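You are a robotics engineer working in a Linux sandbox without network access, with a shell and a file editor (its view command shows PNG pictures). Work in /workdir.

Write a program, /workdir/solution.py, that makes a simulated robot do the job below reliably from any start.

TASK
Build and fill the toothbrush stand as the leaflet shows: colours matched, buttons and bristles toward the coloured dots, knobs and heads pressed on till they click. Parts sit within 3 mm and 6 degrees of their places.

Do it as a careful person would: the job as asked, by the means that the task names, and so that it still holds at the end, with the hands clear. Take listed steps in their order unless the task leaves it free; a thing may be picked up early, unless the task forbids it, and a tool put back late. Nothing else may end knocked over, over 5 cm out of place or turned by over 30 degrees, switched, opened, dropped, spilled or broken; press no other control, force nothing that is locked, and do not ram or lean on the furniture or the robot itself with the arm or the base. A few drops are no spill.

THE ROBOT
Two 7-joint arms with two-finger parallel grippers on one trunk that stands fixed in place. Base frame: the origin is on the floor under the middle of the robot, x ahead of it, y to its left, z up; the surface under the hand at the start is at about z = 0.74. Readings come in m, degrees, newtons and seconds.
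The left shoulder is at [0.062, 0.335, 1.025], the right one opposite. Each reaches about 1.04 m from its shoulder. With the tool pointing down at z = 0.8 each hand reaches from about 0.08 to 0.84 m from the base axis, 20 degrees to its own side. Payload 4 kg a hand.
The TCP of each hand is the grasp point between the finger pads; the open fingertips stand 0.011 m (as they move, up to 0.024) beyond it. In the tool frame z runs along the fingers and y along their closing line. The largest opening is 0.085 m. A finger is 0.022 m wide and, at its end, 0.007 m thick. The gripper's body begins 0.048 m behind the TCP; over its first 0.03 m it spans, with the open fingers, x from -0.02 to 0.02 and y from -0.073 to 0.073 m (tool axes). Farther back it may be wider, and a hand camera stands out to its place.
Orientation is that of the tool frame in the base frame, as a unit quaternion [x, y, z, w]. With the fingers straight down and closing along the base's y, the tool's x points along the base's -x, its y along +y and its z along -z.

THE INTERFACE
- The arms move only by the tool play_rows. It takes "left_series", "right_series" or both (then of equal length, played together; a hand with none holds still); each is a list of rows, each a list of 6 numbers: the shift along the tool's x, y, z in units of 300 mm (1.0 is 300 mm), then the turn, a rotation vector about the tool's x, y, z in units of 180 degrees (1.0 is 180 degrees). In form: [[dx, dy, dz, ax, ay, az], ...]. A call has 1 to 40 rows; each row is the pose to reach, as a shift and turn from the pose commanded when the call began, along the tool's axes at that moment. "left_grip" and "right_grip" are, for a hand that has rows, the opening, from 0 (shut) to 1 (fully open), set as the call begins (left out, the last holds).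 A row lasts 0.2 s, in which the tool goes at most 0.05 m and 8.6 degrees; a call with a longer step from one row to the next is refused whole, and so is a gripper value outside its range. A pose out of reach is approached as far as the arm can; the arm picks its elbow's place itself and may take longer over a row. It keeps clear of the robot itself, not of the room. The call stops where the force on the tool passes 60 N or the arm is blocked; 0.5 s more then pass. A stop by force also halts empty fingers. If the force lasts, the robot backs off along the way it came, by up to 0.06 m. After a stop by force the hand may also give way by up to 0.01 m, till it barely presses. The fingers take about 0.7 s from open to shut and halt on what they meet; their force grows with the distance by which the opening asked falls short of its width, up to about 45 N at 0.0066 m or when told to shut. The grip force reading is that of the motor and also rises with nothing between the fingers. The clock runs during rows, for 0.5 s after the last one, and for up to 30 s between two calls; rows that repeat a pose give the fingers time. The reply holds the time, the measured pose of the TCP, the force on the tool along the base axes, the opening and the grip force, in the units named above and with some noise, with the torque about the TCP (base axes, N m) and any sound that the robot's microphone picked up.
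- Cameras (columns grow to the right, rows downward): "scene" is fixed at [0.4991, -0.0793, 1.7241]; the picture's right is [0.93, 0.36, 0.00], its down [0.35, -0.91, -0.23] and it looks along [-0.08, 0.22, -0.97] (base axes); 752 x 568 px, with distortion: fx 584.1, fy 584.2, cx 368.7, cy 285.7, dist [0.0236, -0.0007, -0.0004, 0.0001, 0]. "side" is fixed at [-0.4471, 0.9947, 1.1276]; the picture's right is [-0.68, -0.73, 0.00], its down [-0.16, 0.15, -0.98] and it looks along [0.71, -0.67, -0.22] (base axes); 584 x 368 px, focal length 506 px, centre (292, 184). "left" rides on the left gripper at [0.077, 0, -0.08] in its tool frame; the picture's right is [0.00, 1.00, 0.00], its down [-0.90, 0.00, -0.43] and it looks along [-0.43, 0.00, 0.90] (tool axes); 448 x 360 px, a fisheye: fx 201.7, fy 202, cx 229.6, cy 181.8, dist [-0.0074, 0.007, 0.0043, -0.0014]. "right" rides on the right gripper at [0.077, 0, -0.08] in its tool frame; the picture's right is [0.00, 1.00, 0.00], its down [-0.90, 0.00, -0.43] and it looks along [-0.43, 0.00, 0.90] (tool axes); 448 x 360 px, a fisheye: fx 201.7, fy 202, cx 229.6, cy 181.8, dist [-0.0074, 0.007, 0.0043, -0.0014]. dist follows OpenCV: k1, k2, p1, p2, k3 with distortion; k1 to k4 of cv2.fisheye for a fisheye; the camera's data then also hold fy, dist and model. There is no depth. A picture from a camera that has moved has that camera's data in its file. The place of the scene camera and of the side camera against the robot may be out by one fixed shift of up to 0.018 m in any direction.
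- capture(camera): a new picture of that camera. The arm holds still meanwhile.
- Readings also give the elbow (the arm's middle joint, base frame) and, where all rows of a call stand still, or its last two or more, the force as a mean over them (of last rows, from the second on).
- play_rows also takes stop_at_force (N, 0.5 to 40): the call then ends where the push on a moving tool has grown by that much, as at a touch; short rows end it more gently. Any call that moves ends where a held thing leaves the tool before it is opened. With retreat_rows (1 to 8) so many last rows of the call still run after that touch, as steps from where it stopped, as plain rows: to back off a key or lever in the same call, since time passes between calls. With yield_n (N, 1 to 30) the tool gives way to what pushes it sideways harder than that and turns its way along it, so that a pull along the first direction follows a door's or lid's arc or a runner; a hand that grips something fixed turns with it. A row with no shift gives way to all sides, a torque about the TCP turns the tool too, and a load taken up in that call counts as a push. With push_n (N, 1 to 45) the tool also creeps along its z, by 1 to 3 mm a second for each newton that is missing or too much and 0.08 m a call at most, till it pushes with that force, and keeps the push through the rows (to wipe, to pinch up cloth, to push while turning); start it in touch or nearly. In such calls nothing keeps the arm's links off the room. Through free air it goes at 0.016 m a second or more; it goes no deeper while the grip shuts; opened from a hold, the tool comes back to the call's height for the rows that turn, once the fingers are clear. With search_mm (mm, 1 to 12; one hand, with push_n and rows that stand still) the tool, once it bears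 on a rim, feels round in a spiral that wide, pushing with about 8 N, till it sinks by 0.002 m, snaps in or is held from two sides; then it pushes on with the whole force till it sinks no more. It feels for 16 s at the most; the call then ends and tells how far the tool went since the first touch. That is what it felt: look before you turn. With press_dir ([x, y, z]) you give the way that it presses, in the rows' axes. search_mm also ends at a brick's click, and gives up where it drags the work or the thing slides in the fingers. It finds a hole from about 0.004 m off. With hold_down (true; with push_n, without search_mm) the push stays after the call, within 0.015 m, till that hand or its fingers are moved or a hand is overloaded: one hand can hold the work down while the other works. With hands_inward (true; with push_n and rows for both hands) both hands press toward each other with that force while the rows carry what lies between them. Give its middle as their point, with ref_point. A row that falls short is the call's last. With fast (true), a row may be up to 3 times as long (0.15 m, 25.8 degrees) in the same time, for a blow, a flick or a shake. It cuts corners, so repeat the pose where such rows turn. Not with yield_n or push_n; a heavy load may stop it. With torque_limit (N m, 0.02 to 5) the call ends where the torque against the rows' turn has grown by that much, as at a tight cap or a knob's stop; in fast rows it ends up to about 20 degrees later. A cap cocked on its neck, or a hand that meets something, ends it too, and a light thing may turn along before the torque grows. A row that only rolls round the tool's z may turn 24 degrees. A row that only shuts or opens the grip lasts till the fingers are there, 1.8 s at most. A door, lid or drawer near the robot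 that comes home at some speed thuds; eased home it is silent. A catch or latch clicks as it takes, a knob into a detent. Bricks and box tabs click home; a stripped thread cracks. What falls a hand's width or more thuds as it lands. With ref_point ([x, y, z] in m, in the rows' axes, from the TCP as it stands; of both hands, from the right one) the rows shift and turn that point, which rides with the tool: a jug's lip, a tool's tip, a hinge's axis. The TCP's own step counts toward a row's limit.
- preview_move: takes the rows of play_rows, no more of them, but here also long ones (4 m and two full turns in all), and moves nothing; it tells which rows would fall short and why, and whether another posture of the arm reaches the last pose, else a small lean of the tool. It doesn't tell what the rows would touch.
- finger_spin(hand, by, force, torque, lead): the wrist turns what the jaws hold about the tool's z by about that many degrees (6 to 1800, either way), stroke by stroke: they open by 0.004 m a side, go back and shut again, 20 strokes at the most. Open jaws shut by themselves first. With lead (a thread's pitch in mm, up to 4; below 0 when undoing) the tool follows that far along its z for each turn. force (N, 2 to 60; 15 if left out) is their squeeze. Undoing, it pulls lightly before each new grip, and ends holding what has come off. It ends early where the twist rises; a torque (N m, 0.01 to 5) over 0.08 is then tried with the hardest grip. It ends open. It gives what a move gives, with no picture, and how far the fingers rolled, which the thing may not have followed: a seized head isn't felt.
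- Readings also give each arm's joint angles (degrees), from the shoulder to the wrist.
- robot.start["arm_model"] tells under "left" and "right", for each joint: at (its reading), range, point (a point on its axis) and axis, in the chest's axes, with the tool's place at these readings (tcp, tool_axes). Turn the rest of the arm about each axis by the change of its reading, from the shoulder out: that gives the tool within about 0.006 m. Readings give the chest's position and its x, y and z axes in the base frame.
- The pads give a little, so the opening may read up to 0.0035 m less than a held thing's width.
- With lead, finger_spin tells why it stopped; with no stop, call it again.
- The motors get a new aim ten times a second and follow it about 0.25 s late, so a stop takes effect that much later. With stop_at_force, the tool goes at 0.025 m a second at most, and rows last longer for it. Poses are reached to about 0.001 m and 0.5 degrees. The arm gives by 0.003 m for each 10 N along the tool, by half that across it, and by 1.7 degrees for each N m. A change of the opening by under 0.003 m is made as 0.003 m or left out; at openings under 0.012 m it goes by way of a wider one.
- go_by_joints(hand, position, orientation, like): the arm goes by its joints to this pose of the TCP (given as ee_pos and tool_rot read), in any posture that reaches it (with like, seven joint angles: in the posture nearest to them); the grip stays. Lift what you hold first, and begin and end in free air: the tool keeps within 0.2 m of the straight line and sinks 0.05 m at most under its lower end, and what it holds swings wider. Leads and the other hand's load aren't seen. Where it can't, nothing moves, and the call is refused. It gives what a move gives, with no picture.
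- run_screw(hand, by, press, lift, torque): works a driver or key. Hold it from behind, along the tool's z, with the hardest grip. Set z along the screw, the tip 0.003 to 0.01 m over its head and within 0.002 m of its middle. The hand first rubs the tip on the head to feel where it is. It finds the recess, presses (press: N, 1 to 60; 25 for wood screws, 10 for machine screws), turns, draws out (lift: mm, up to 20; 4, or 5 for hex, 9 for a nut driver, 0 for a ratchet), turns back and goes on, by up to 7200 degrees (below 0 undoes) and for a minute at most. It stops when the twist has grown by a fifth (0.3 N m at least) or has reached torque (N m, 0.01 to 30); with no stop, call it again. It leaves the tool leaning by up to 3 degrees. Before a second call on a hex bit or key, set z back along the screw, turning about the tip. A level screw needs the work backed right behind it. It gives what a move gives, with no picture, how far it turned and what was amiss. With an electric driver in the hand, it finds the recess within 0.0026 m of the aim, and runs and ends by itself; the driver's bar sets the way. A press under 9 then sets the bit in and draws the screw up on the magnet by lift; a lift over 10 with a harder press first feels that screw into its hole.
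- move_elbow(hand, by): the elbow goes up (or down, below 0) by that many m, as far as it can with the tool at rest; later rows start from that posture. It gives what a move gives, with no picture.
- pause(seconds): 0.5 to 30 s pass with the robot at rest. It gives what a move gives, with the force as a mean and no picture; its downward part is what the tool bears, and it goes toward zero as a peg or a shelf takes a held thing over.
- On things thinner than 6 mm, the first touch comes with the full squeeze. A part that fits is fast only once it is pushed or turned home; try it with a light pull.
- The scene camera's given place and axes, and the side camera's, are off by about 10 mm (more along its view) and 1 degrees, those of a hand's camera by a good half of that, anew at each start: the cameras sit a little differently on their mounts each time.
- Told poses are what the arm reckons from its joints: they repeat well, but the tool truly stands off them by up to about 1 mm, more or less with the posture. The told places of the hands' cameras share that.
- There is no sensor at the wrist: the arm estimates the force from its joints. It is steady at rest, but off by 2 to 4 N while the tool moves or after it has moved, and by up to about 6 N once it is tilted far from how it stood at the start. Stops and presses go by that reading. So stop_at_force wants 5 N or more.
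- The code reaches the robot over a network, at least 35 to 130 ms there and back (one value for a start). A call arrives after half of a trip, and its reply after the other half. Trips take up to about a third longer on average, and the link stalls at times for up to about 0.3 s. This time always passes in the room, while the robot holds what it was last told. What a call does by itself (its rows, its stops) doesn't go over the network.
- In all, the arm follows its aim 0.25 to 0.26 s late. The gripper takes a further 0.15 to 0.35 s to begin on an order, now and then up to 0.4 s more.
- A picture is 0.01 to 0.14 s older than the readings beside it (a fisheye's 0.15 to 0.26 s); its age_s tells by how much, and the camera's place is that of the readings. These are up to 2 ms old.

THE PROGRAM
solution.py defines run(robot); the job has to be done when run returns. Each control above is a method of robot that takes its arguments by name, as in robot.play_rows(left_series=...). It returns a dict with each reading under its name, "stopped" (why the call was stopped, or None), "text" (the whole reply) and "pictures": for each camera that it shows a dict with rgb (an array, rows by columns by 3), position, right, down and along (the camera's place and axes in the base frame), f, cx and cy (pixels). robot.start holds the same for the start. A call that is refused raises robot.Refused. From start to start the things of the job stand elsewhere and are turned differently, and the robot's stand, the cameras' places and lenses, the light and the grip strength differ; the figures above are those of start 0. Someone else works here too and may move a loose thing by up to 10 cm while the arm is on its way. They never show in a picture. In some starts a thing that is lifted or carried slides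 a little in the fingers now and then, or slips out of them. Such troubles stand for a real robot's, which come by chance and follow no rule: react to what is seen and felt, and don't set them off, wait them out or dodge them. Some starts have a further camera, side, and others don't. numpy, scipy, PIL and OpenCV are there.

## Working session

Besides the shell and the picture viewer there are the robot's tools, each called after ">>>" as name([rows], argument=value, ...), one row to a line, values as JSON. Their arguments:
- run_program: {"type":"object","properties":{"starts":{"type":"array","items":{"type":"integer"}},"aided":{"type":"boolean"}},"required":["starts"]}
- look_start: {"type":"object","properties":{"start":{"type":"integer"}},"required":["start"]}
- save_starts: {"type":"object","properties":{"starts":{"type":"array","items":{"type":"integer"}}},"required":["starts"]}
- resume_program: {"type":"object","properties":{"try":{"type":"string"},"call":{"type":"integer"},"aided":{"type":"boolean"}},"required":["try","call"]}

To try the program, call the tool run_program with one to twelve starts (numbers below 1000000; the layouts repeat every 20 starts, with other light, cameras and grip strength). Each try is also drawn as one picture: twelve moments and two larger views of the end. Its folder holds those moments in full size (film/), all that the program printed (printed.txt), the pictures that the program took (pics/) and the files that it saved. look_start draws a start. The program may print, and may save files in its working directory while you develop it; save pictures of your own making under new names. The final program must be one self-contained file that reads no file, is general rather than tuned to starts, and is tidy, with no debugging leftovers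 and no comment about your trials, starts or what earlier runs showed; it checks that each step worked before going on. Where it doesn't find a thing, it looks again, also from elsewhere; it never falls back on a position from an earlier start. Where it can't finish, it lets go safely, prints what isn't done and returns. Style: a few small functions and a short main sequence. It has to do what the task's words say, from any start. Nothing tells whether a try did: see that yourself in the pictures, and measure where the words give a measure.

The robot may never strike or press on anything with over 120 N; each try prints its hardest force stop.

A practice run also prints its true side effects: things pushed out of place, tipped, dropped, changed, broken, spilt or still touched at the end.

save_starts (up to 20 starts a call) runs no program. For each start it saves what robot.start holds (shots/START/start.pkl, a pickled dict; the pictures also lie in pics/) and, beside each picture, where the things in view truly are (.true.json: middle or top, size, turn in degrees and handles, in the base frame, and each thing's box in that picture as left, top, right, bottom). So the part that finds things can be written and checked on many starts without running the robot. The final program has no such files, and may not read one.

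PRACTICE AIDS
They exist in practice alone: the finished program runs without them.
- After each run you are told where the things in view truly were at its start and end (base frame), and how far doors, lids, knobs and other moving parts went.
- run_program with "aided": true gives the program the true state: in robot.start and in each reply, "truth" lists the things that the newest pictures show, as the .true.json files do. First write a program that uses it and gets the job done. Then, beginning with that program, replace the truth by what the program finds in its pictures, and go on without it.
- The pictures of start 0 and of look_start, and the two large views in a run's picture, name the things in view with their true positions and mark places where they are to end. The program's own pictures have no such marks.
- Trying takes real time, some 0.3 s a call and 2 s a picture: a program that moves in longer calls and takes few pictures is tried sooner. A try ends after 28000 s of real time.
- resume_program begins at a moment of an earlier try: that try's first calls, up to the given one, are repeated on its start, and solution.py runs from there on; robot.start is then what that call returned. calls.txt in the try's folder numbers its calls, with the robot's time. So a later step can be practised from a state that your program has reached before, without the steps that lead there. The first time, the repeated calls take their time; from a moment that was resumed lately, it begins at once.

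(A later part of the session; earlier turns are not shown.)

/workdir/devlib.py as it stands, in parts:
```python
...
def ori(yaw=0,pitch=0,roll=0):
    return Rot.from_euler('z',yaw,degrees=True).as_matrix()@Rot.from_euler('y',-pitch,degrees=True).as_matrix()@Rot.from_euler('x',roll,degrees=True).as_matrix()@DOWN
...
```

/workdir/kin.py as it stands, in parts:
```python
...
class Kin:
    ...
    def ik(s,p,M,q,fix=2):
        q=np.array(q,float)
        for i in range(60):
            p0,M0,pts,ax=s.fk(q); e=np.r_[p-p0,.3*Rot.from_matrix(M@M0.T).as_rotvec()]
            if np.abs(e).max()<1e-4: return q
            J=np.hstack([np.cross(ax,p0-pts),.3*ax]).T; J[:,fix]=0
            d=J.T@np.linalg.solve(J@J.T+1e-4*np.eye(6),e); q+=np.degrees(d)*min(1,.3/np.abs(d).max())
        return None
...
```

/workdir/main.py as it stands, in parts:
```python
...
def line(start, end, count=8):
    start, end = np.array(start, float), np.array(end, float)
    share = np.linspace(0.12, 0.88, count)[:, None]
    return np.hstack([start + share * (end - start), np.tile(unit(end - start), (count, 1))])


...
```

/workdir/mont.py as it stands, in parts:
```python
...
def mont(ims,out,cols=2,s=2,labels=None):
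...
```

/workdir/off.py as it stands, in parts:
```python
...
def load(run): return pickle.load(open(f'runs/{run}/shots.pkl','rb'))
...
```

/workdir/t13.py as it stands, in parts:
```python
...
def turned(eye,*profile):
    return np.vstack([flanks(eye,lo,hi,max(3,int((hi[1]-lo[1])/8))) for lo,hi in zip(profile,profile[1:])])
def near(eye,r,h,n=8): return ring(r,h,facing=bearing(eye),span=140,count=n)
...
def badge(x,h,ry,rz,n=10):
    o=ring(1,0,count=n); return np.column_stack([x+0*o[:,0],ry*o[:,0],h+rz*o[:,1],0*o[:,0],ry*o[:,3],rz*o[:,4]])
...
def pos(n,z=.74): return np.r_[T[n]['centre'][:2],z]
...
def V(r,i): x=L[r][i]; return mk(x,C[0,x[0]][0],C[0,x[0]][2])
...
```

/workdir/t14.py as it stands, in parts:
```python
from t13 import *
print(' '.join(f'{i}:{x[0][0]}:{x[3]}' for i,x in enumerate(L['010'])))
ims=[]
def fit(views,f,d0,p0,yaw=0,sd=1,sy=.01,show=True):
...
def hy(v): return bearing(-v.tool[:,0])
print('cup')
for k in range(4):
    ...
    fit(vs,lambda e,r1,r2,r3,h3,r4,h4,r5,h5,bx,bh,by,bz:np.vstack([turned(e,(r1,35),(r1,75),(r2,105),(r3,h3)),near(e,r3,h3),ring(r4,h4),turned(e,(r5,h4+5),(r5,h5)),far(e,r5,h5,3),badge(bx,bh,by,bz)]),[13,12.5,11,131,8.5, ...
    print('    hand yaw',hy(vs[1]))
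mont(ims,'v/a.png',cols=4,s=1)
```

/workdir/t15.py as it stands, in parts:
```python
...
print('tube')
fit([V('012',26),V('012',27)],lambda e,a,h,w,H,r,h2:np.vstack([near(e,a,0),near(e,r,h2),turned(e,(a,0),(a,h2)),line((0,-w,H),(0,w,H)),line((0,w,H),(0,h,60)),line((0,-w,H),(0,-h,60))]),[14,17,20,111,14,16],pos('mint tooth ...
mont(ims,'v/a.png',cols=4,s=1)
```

View /workdir/v/a.png

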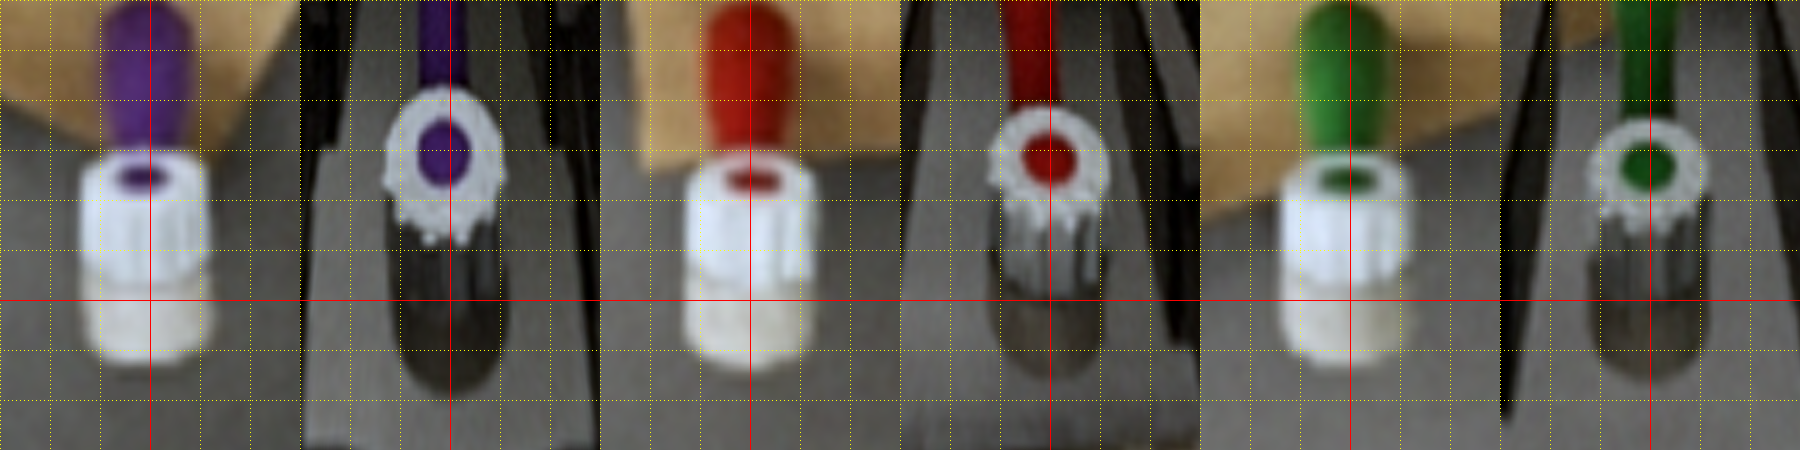

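```bash
cd /workdir; cat > t17.py <<'E'
exec(open('t14.py').read().split("print('cup')")[0].replace("print(' '.join","(' '.join"))
print('head')
for k in (0,9,18,27):
    vs=[V('010',k),V('010',k+1)]
    fit(vs,lambda e,r0,r1,r2,tx,h,tr,bx,br,cr:np.vstack([turned(e,(r0,2),(r1,20),(r2,45)),near(e,r0,0),badge(tx,h,tr,tr,12)[5:],badge(tx,h,cr,cr,8),badge(bx,h,br,br,12)[1:5],line((bx,6.3,h),(tx,6.3,h),4),line((bx,-6.3,h),(tx,-6.3,h),4)]),[6.8,5.9,3.4,10.5,68,6,-4.3,6.5,2.7],np.r_[vs[1].tcp[:2],.749],yaw=hy(vs[1])+180,sy=5,sd=2,show=k in (0,9))
    print('    hand yaw',hy(vs[1]))
print('tube')
def tube(e,a,h,w,H,r,h2,t):
    s=-np.sign(e[0])
    return np.vstack([near(e,a,0),near(e,r,h2),line((s*t,-w,H),(s*t,w,H)),line((0,w,H),(0,h,50)),line((0,-w,H),(0,-h,50))])
fit([V('012',26),V('012',27)],tube,[13.5,16,20,110.5,13,16,1.5],pos('mint toothpaste')-[0,.001,0],yaw=250,sy=5)
v=V('012',28);fit([v],tube,[13.5,16,20,110.5,13,16,1.5],v.tcp-[0,0,.098],yaw=hy(v)+180,sy=5)
mont(ims,'v/a.png',cols=4,s=1)
E
python t17.py
```

```text
head
  d [-0.71 -0.34] yaw 150.3 [ 6.99  6.36  3.24 11.11 68.55  6.64 -3.09  7.03  2.83] sup 0.88
    hand yaw -27.655616659399552
  d [-2.89 -2.08] yaw 185.8 [ 6.97  5.66  3.42  7.41 65.26  6.7  -8.15  4.77  2.11] sup 0.82
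    hand yaw 3.7893021180939
  d [-1.56  0.63] yaw 200.0 [ 6.54  5.41  3.47  9.73 67.44  6.26 -4.39  7.32  2.92] sup 0.87
    hand yaw 20.14839132820501
  d [ 2.71 -1.24] yaw 170.6 [ 6.85  6.2   3.29 11.08 67.85  6.58 -6.01  7.75  2.87] sup 0.90
    hand yaw -14.90119784416055
tube
  d [0.02 0.31] yaw 250.4 [ 13.69  16.73  20.56 109.23  13.07  16.09   2.3 ] sup 0.77
  d [-0.88 -3.32] yaw 248.7 [ 12.69  18.    20.1  110.54  11.5   15.84   1.52] sup 0.48
```

View /workdir/v/a.png

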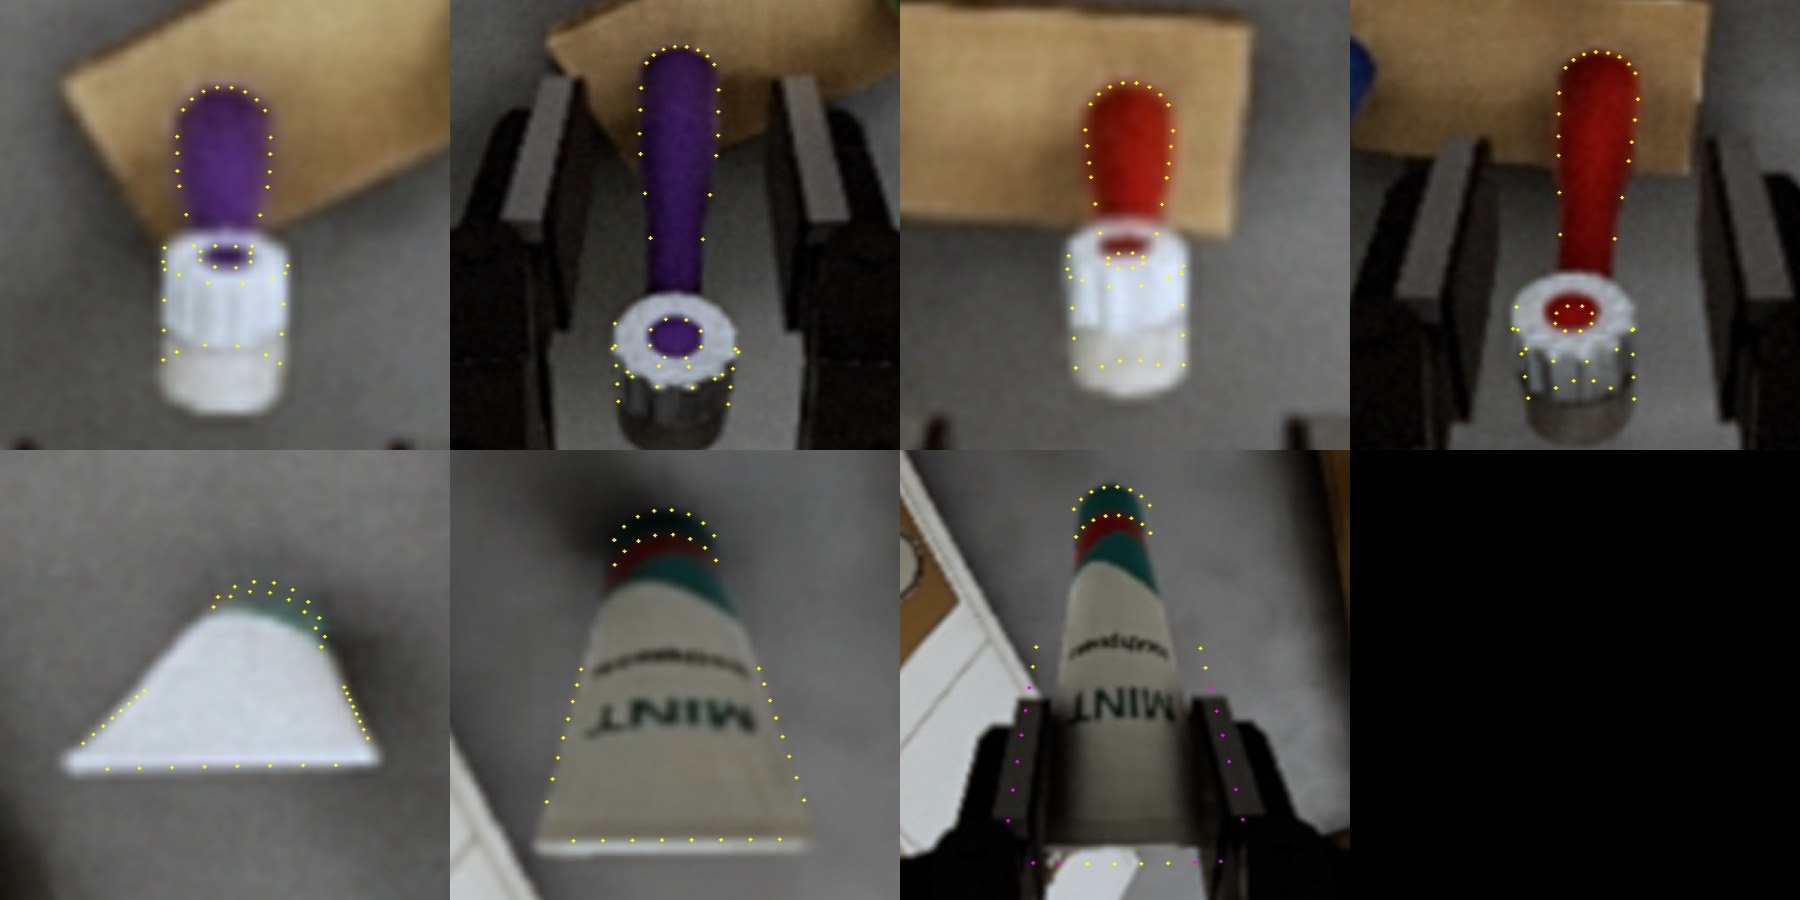

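```bash
cd /workdir; sed -i 's/badge(tx,h,tr,tr,12)\[5:\]/badge(tx,h,tr,tr,12)[:6]/; s/badge(bx,h,br,br,12)\[1:5\]/badge(bx,h,6.5,6.5,12)[7:11]/; s/^print(.tube.)/mont(ims,"v\/a.png",cols=4,s=1);exit()/' t17.py; python t17.py
```

```text
head
  d [-0.72 -0.38] yaw 150.2 [ 7.    6.32  3.3  11.13 68.46  6.27 -4.07  6.5   2.85] sup 0.96
    hand yaw -27.655616659399552
  d [-2.88 -2.08] yaw 184.1 [ 6.95  5.66  3.43  7.68 67.04  6.32 -5.24  6.5   3.77] sup 0.80
    hand yaw 3.7893021180939
  d [-1.57  0.63] yaw 200.1 [ 6.54  5.41  3.47 10.08 67.97  6.14 -4.93  6.5   2.89] sup 0.97
    hand yaw 20.14839132820501
  d [ 2.71 -1.25] yaw 171.0 [ 6.85  6.21  3.29 10.99 67.73  6.34 -4.34  6.5   2.89] sup 0.97
    hand yaw -14.90119784416055
```

```bash
cd /workdir; ls runs/012_start0 runs/008_start0; cat runs/012_start0/solution.py 2>/dev/null; sed -n 1,22p runs/012_start0/printed.txt | cut -c1-260; grep -n -i -B3 -A6 'search' runs/008_start0/printed.txt | cut -c1-250 | head -60
```

```text
runs/008_start0:
calls.txt
film
film.png
pics
printed.txt
shots.pkl
solution.py

runs/012_start0:
calls.txt
film
film.png
pics
printed.txt
shots.pkl
solution.py
import sys; sys.path.insert(0,'/workdir')
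from mech import *
def run(robot):
    L=Arm(robot,'left');R=Arm(robot,'right'); L.yaw=60;R.yaw=-90
    a=R
    for c,y,yaw,ty,tilt,zg,off in (('purple',-.1977,-28,.072,0,.815,0),('red',-.0537,4,.124,0,.815,.001),('green',-.1497,20,.176,0,.810,-.001),('blue',-.1017,-15,.228,12,.815,0)):
        t=np.array([.454,ty-.0012+off]); d=zg-.749
        def sh(yw): return -ori(yw,tilt)[:2,2]*.0
        xy=np.array([.505,y])
        a.go([*xy,.95],yaw,tilt,grip=.026); a.up(.87); a.go([*(xy+sh(yaw)),zg]); a.grip(0); a.up(.87); a.cap('held head'); a.up(1.06)
        a.go([*(t+sh(0)),1.06],0); a.go([*(t+sh(0)),.92+d]); a.cap('head over shaft')
        a.go([*(t+sh(0)),.87+d],stop_at_force=6,step=.004,free=False,tag='INSERT')
        for f in (30,40):
            press(a,f,max(0,a.p[2]-.892-d))
            if 'snap' in a.last['text']: break
        a.cap('head in'); a.grip(.026); a.up(1.03); a.cap('head done'); a.up(1.06)
    a.go([.4,-.25,1.06],-30,0)
    T=12
    def put(a,xy,zg,w,g,yaw,to,dz):
        a.go([*xy,1.0],yaw,T,grip=w); a.up(zg+.06); a.cap('over'); a.up(zg); a.grip(g); a.up(zg+.05); a.cap('held'); a.up(1.1 if xy[0]>.45 else .95)
        a.go([to[0]-.02,to[1],a.p[2]],0); a.up(zg+.04); a.go([*to,zg+.028]); a.cap('over pocket')
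        a.go([*to,zg-.015],stop_at_force=6,step=.004,free=False,tag='INSERT')
        if a.p[2]>zg+dz+.004: a.go(a.p,hold=3,push_n=10,search_mm=4,press_dir=list(a.M.T@[0,0,-1]),tag='SEARCH')
        a.cap('in'); a.grip(w); a.go(a.p+[-.02,0,.08]); a.cap('done'); a.up(1.06)
    put(L,(.289,.356),.80,.075,0,30,(.3865,.235),.008)
    L.go([.4,.45,1.06],60)
    put(R,(.289,-.159),.81,.05,0,0,(.3865,.0695),.008)
    R.go([.56,-.05,1.06],-100,0); R.go([.564,.0,.95],-110,0); R.cap('tube back'); R.up(1.06);R.go([.4,-.3,1.06],-30,0)
    L.go([.564,.04,1.08],70); 
    put(L,(.564,.04),.838,.06,0,70,(.3865,.15),.008)
    save()
446 r go p=[ 0.5046 -0.1993  0.9511] e=[-0.4 -1.6  1.1] F=[0.6, -0.2, -1.4] w=0.026 g=0.0 q3,4,7=[-19.8  90.8 126.6] 
448 r go p=[ 0.5043 -0.1974  0.8698] e=[-0.3  1.9 -0.2] F=[1.0, -1.6, 0.4] w=0.026 g=0.0 q3,4,7=[-18.6  97.6 124.1] 
449 r go p=[ 0.5048 -0.1967  0.814 ] e=[-0.2  1.  -1. ] F=[0.8, 1.0, -1.0] w=0.026 g=0.1 q3,4,7=[-15.6 100.2 122.7] 
450 r grip0.000 p=[ 0.5047 -0.1967  0.8144] e=[-0.2  0.7 -0.3] F=[1.0, 0.6, -0.5] w=0.0124 g=44.3 q3,4,7=[-15.6 100.3 122.7] 
451 r go p=[ 0.5053 -0.1968  0.8704] e=[0.4 0.6 0.4] F=[2.6, -1.1, -1.0] w=0.0124 g=44.9 q3,4,7=[-17.9  97.  124.1] 
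cap 0 held head
454 r go p=[ 0.5043 -0.1974  1.0606] e=[-0.7 -0.2  0.6] F=[0.6, 1.2, 0.5] w=0.0124 g=44.4 q3,4,7=[-21.8  76.8 128.7] 
456 r go p=[0.454  0.0712 1.0599] e=[ 0.   0.4 -0.1] F=[-0.5, -0.6, -0.2] w=0.0124 g=44.3 q3,4,7=[-27.5  52.4 124.7] 
457 r go p=[0.4536 0.0709 0.9861] e=[-0.4  0.1  0.1] F=[-0.2, 0.1, -0.3] w=0.0124 g=44.4 q3,4,7=[-27.6  64.1 122.9] 
cap 1 head over shaft
460 r INSERT p=[0.4547 0.0708 0.9696] e=[ 0.7  0.  33.6] F=[-0.3, -0.5, -1.6] w=0.0124 g=45.4 q3,4,7=[-27.5  65.9 122.6] ["stopped in row 7 (right hand): the force on the tool changed by as much as was asked; the commanded pose now lies on the row's line, as f
462 r PRESS30 p=[0.4534 0.0693 0.9598] e=[-1.3 -1.5 -9.8] F=[0.6, -1.5, -1.1] w=0.0124 g=44.4 q3,4,7=[-27.6  66.8 122.5] ['heard: snap', "stopped in row 10 (right hand): the force on the tool changed by as much as was asked; the commanded pose now lies on the 
   rot [-0.4578  0.2293  0.3445]
cap 2 head in
465 r grip0.026 p=[0.4535 0.0692 0.961 ] e=[ 0.1 -0.1  1.2] F=[1.0, 0.2, 0.3] w=0.0256 g=0.0 q3,4,7=[-27.8  67.9 122.4] 
466 r go p=[0.452  0.0693 1.031 ] e=[-1.4  0.   1. ] F=[-0.2, 0.8, -1.1] w=0.0256 g=0.0 q3,4,7=[-28.7  58.7 123.9] 
cap 3 head done
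468 r go p=[0.4522 0.0688 1.0596] e=[ 0.2 -0.5 -0.4] F=[2.8, 0.9, -1.8] w=0.0256 g=0.1 q3,4,7=[-28.4  53.5 124. ] 
469 r go p=[ 0.5055 -0.0542  0.9505] e=[ 0.5 -0.5  0.5] F=[0.3, -0.2, -1.0] w=0.0256 g=0.1 q3,4,7=[-29.7  77.2 138.1] 
470 r go p=[ 0.5057 -0.0536  0.8709] e=[0.5 0.3 0.9] F=[0.7, -0.8, -1.2] w=0.0256 g=0.1 q3,4,7=[-28.1  84.3 135.5] 
471 r go p=[ 0.5052 -0.0536  0.8148] e=[ 0.2  0.1 -0.2] F=[1.2, -0.1, -0.9] w=0.0256 g=0.0 q3,4,7=[-25.   87.5 134.1] 
473 r grip0.000 p=[ 0.5052 -0.0538  0.8149] e=[ 0.2 -0.1 -0.1] F=[1.1, -0.5, -0.8] w=0.0124 g=45.0 q3,4,7=[-25.   87.5 134.1] 
32-cap 10 knob over peg
33-237 r INSERT p=[0.4538 0.0224 0.8732] e=[ 0.2  1.4 13.2] F=[-0.8, 0.0, 2.4] w=0.0256 g=45.2 q3,4,7=[-8.6 83.5 43. ] ["stopped in row 8 (right hand): the force on the tool changed by as much as was asked; the commanded pose now lies on the row's li
34-cap 11 knob touch
35:255 r SEARCH p=[0.4497 0.0238 0.8735] e=[-4.1  1.4  0.3] F=[1.5, -3.0, 8.5] w=0.0256 g=44.4 q3,4,7=[-9.3 84.6 42.1] ['the right tool went since the first touch: [-0.0045, 0.0019, 0.0006]']
36-257 r PUSH p=[0.4529 0.0247 0.87  ] e=[ 3.2  0.9 -3.5] F=[3.4, -7.4, 29.1] w=0.0256 g=45.2 q3,4,7=[-9.2 84.3 42. ] ['heard: snap']
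37-260 r PUSH p=[0.4537 0.0257 0.8634] e=[ 0.8  1.  -6.6] F=[1.0, -7.2, 45.7] w=0.0252 g=44.5 q3,4,7=[-9.4 83.9 42.5] 
38-cap 12 knob in
39-263 r grip0.045 p=[0.4537 0.0251 0.8569] e=[ 0.  -0.6 -6.5] F=[1.6, -7.6, 34.0] w=0.0516 g=17.2 q3,4,7=[-9.5 84.3 42.2] 
40-264 r go p=[0.4473 0.0253 0.8913] e=[ -6.4  -0.4 -28.7] F=[0.6, -1.6, 0.9] w=0.0452 g=0.2 q3,4,7=[-10.3  81.5  42.4] ['stopped in row 2 (right hand): the held thing left the tool; the commanded pose is now the measured one']
41-cap 13 knob done
--
54-cap 17 knob over peg
55-292 l INSERT p=[0.454  0.2786 0.8722] e=[ 0.1  0.2 12.2] F=[-0.1, 1.9, 2.6] w=0.0256 g=44.9 q3,4,7=[-18.7 110.1  71.4] ["stopped in row 8 (left hand): the force on the tool changed by as much as was asked; the commanded pose now lies on the row's 
56-cap 18 knob touch
57:310 l SEARCH p=[0.4491 0.278  0.8725] e=[-4.9 -0.6  0.3] F=[2.6, -1.7, 8.1] w=0.0256 g=45.2 q3,4,7=[-18.9 111.5  70.8] ['the left tool went since the first touch: [-0.0056, -0.0006, 0.0001]', 'heard: pop']
58-312 l PUSH p=[0.453  0.2781 0.8698] e=[ 3.9  0.1 -2.7] F=[0.0, 1.3, 29.8] w=0.0256 g=44.8 q3,4,7=[-18.7 110.9  70.5] ['heard: snap']
59-315 l PUSH p=[0.4533 0.2779 0.8637] e=[ 0.3 -0.2 -6.1] F=[0.0, 2.4, 45.1] w=0.0252 g=44.9 q3,4,7=[-18.8 110.8  70.8] 
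60-cap 19 knob in
61-318 l grip0.045 p=[0.4536 0.2782 0.8575] e=[ 0.3  0.3 -6.2] F=[0.3, 4.5, 32.0] w=0.0508 g=14.2 q3,4,7=[-18.6 111.2  70.3] 
62-319 l go p=[0.4479 0.2788 0.8958] e=[ -5.4   0.9 -24.2] F=[-0.5, 0.8, -0.8] w=0.0428 g=0.1 q3,4,7=[-20.4 108.4  72.3] ['stopped in row 2 (left hand): the held thing left the tool; the commanded pose is now the measured one']
63-cap 20 knob done
```

```bash
cd /workdir; cat > t18.py <<'E'
from kin import *
st=pickle.load(open('shots/0/start.pkl','rb'))
np.set_printoptions(suppress=True,precision=1,linewidth=200)
for h,sg in (('left',1),('right',-1)):
    k=Kin(st,h)
    print(k.ik(np.array([.38,.40*sg,1.1]),ori(70*sg),[0,30,0,90,0,60,110]))
    print(st['arm_model'][h].keys(), st['arm_model'][h]['range'],st['arm_model'][h]['point'][:2])
print([k for k in st]); print(st['text'][:300])
E
python t18.py
```

```text
[-12.6   2.1   0.   94.4   0.   83.5 122.6]
dict_keys(['at', 'range', 'point', 'axis', 'slides', 'tcp', 'tool_axes']) [[-175.0, 175.0], [-126.0, 126.0], [-175.0, 175.0], [2.0, 145.0], [-175.0, 175.0], [-117.0, 117.0], [-175.0, 175.0]] [[0.06, 0.33, -0.1284], [0.0622, 0.3349, 0.0]]
[-12.5   2.1   0.   94.5  -0.   83.5 122.5]
dict_keys(['at', 'range', 'point', 'axis', 'slides', 'tcp', 'tool_axes']) [[-175.0, 175.0], [-126.0, 126.0], [-175.0, 175.0], [2.0, 145.0], [-175.0, 175.0], [-117.0, 117.0], [-175.0, 175.0]] [[0.06, -0.33, -0.1284], [0.0637, -0.3339, 0.0]]
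['stopped', 'text', 'clock', 'left_ee_pos', 'left_tool_rot', 'left_wrist_force', 'left_wrist_torque', 'left_width', 'left_grasp_force', 'left_joint angles', 'left_elbow', 'right_ee_pos', 'right_tool_rot', 'right_wrist_force', 'right_wrist_torque', 'right_width', 'right_grasp_force', 'right_joint angles', 'right_elbow', 'chest position', 'chest axes', 'pictures', 'arm_model']
clock: 0.0
left_ee_pos: [0.556, 0.4141, 0.9975]
left_tool_rot: [0.0, 1.0, 0.0, 0.0]
left_wrist_force: [0.0, 0.0, 0.0]
left_wrist_torque: [0.0, 0.0, 0.0]
left_width: 0.0853
left_grasp_force: 0.0
left_joint angles: [23.6, 37.6, 61.0, 79.1, -32.6, 81.9, -143.4]
left_elbow: [0.303, 0.234, 1.355]
right_e
```

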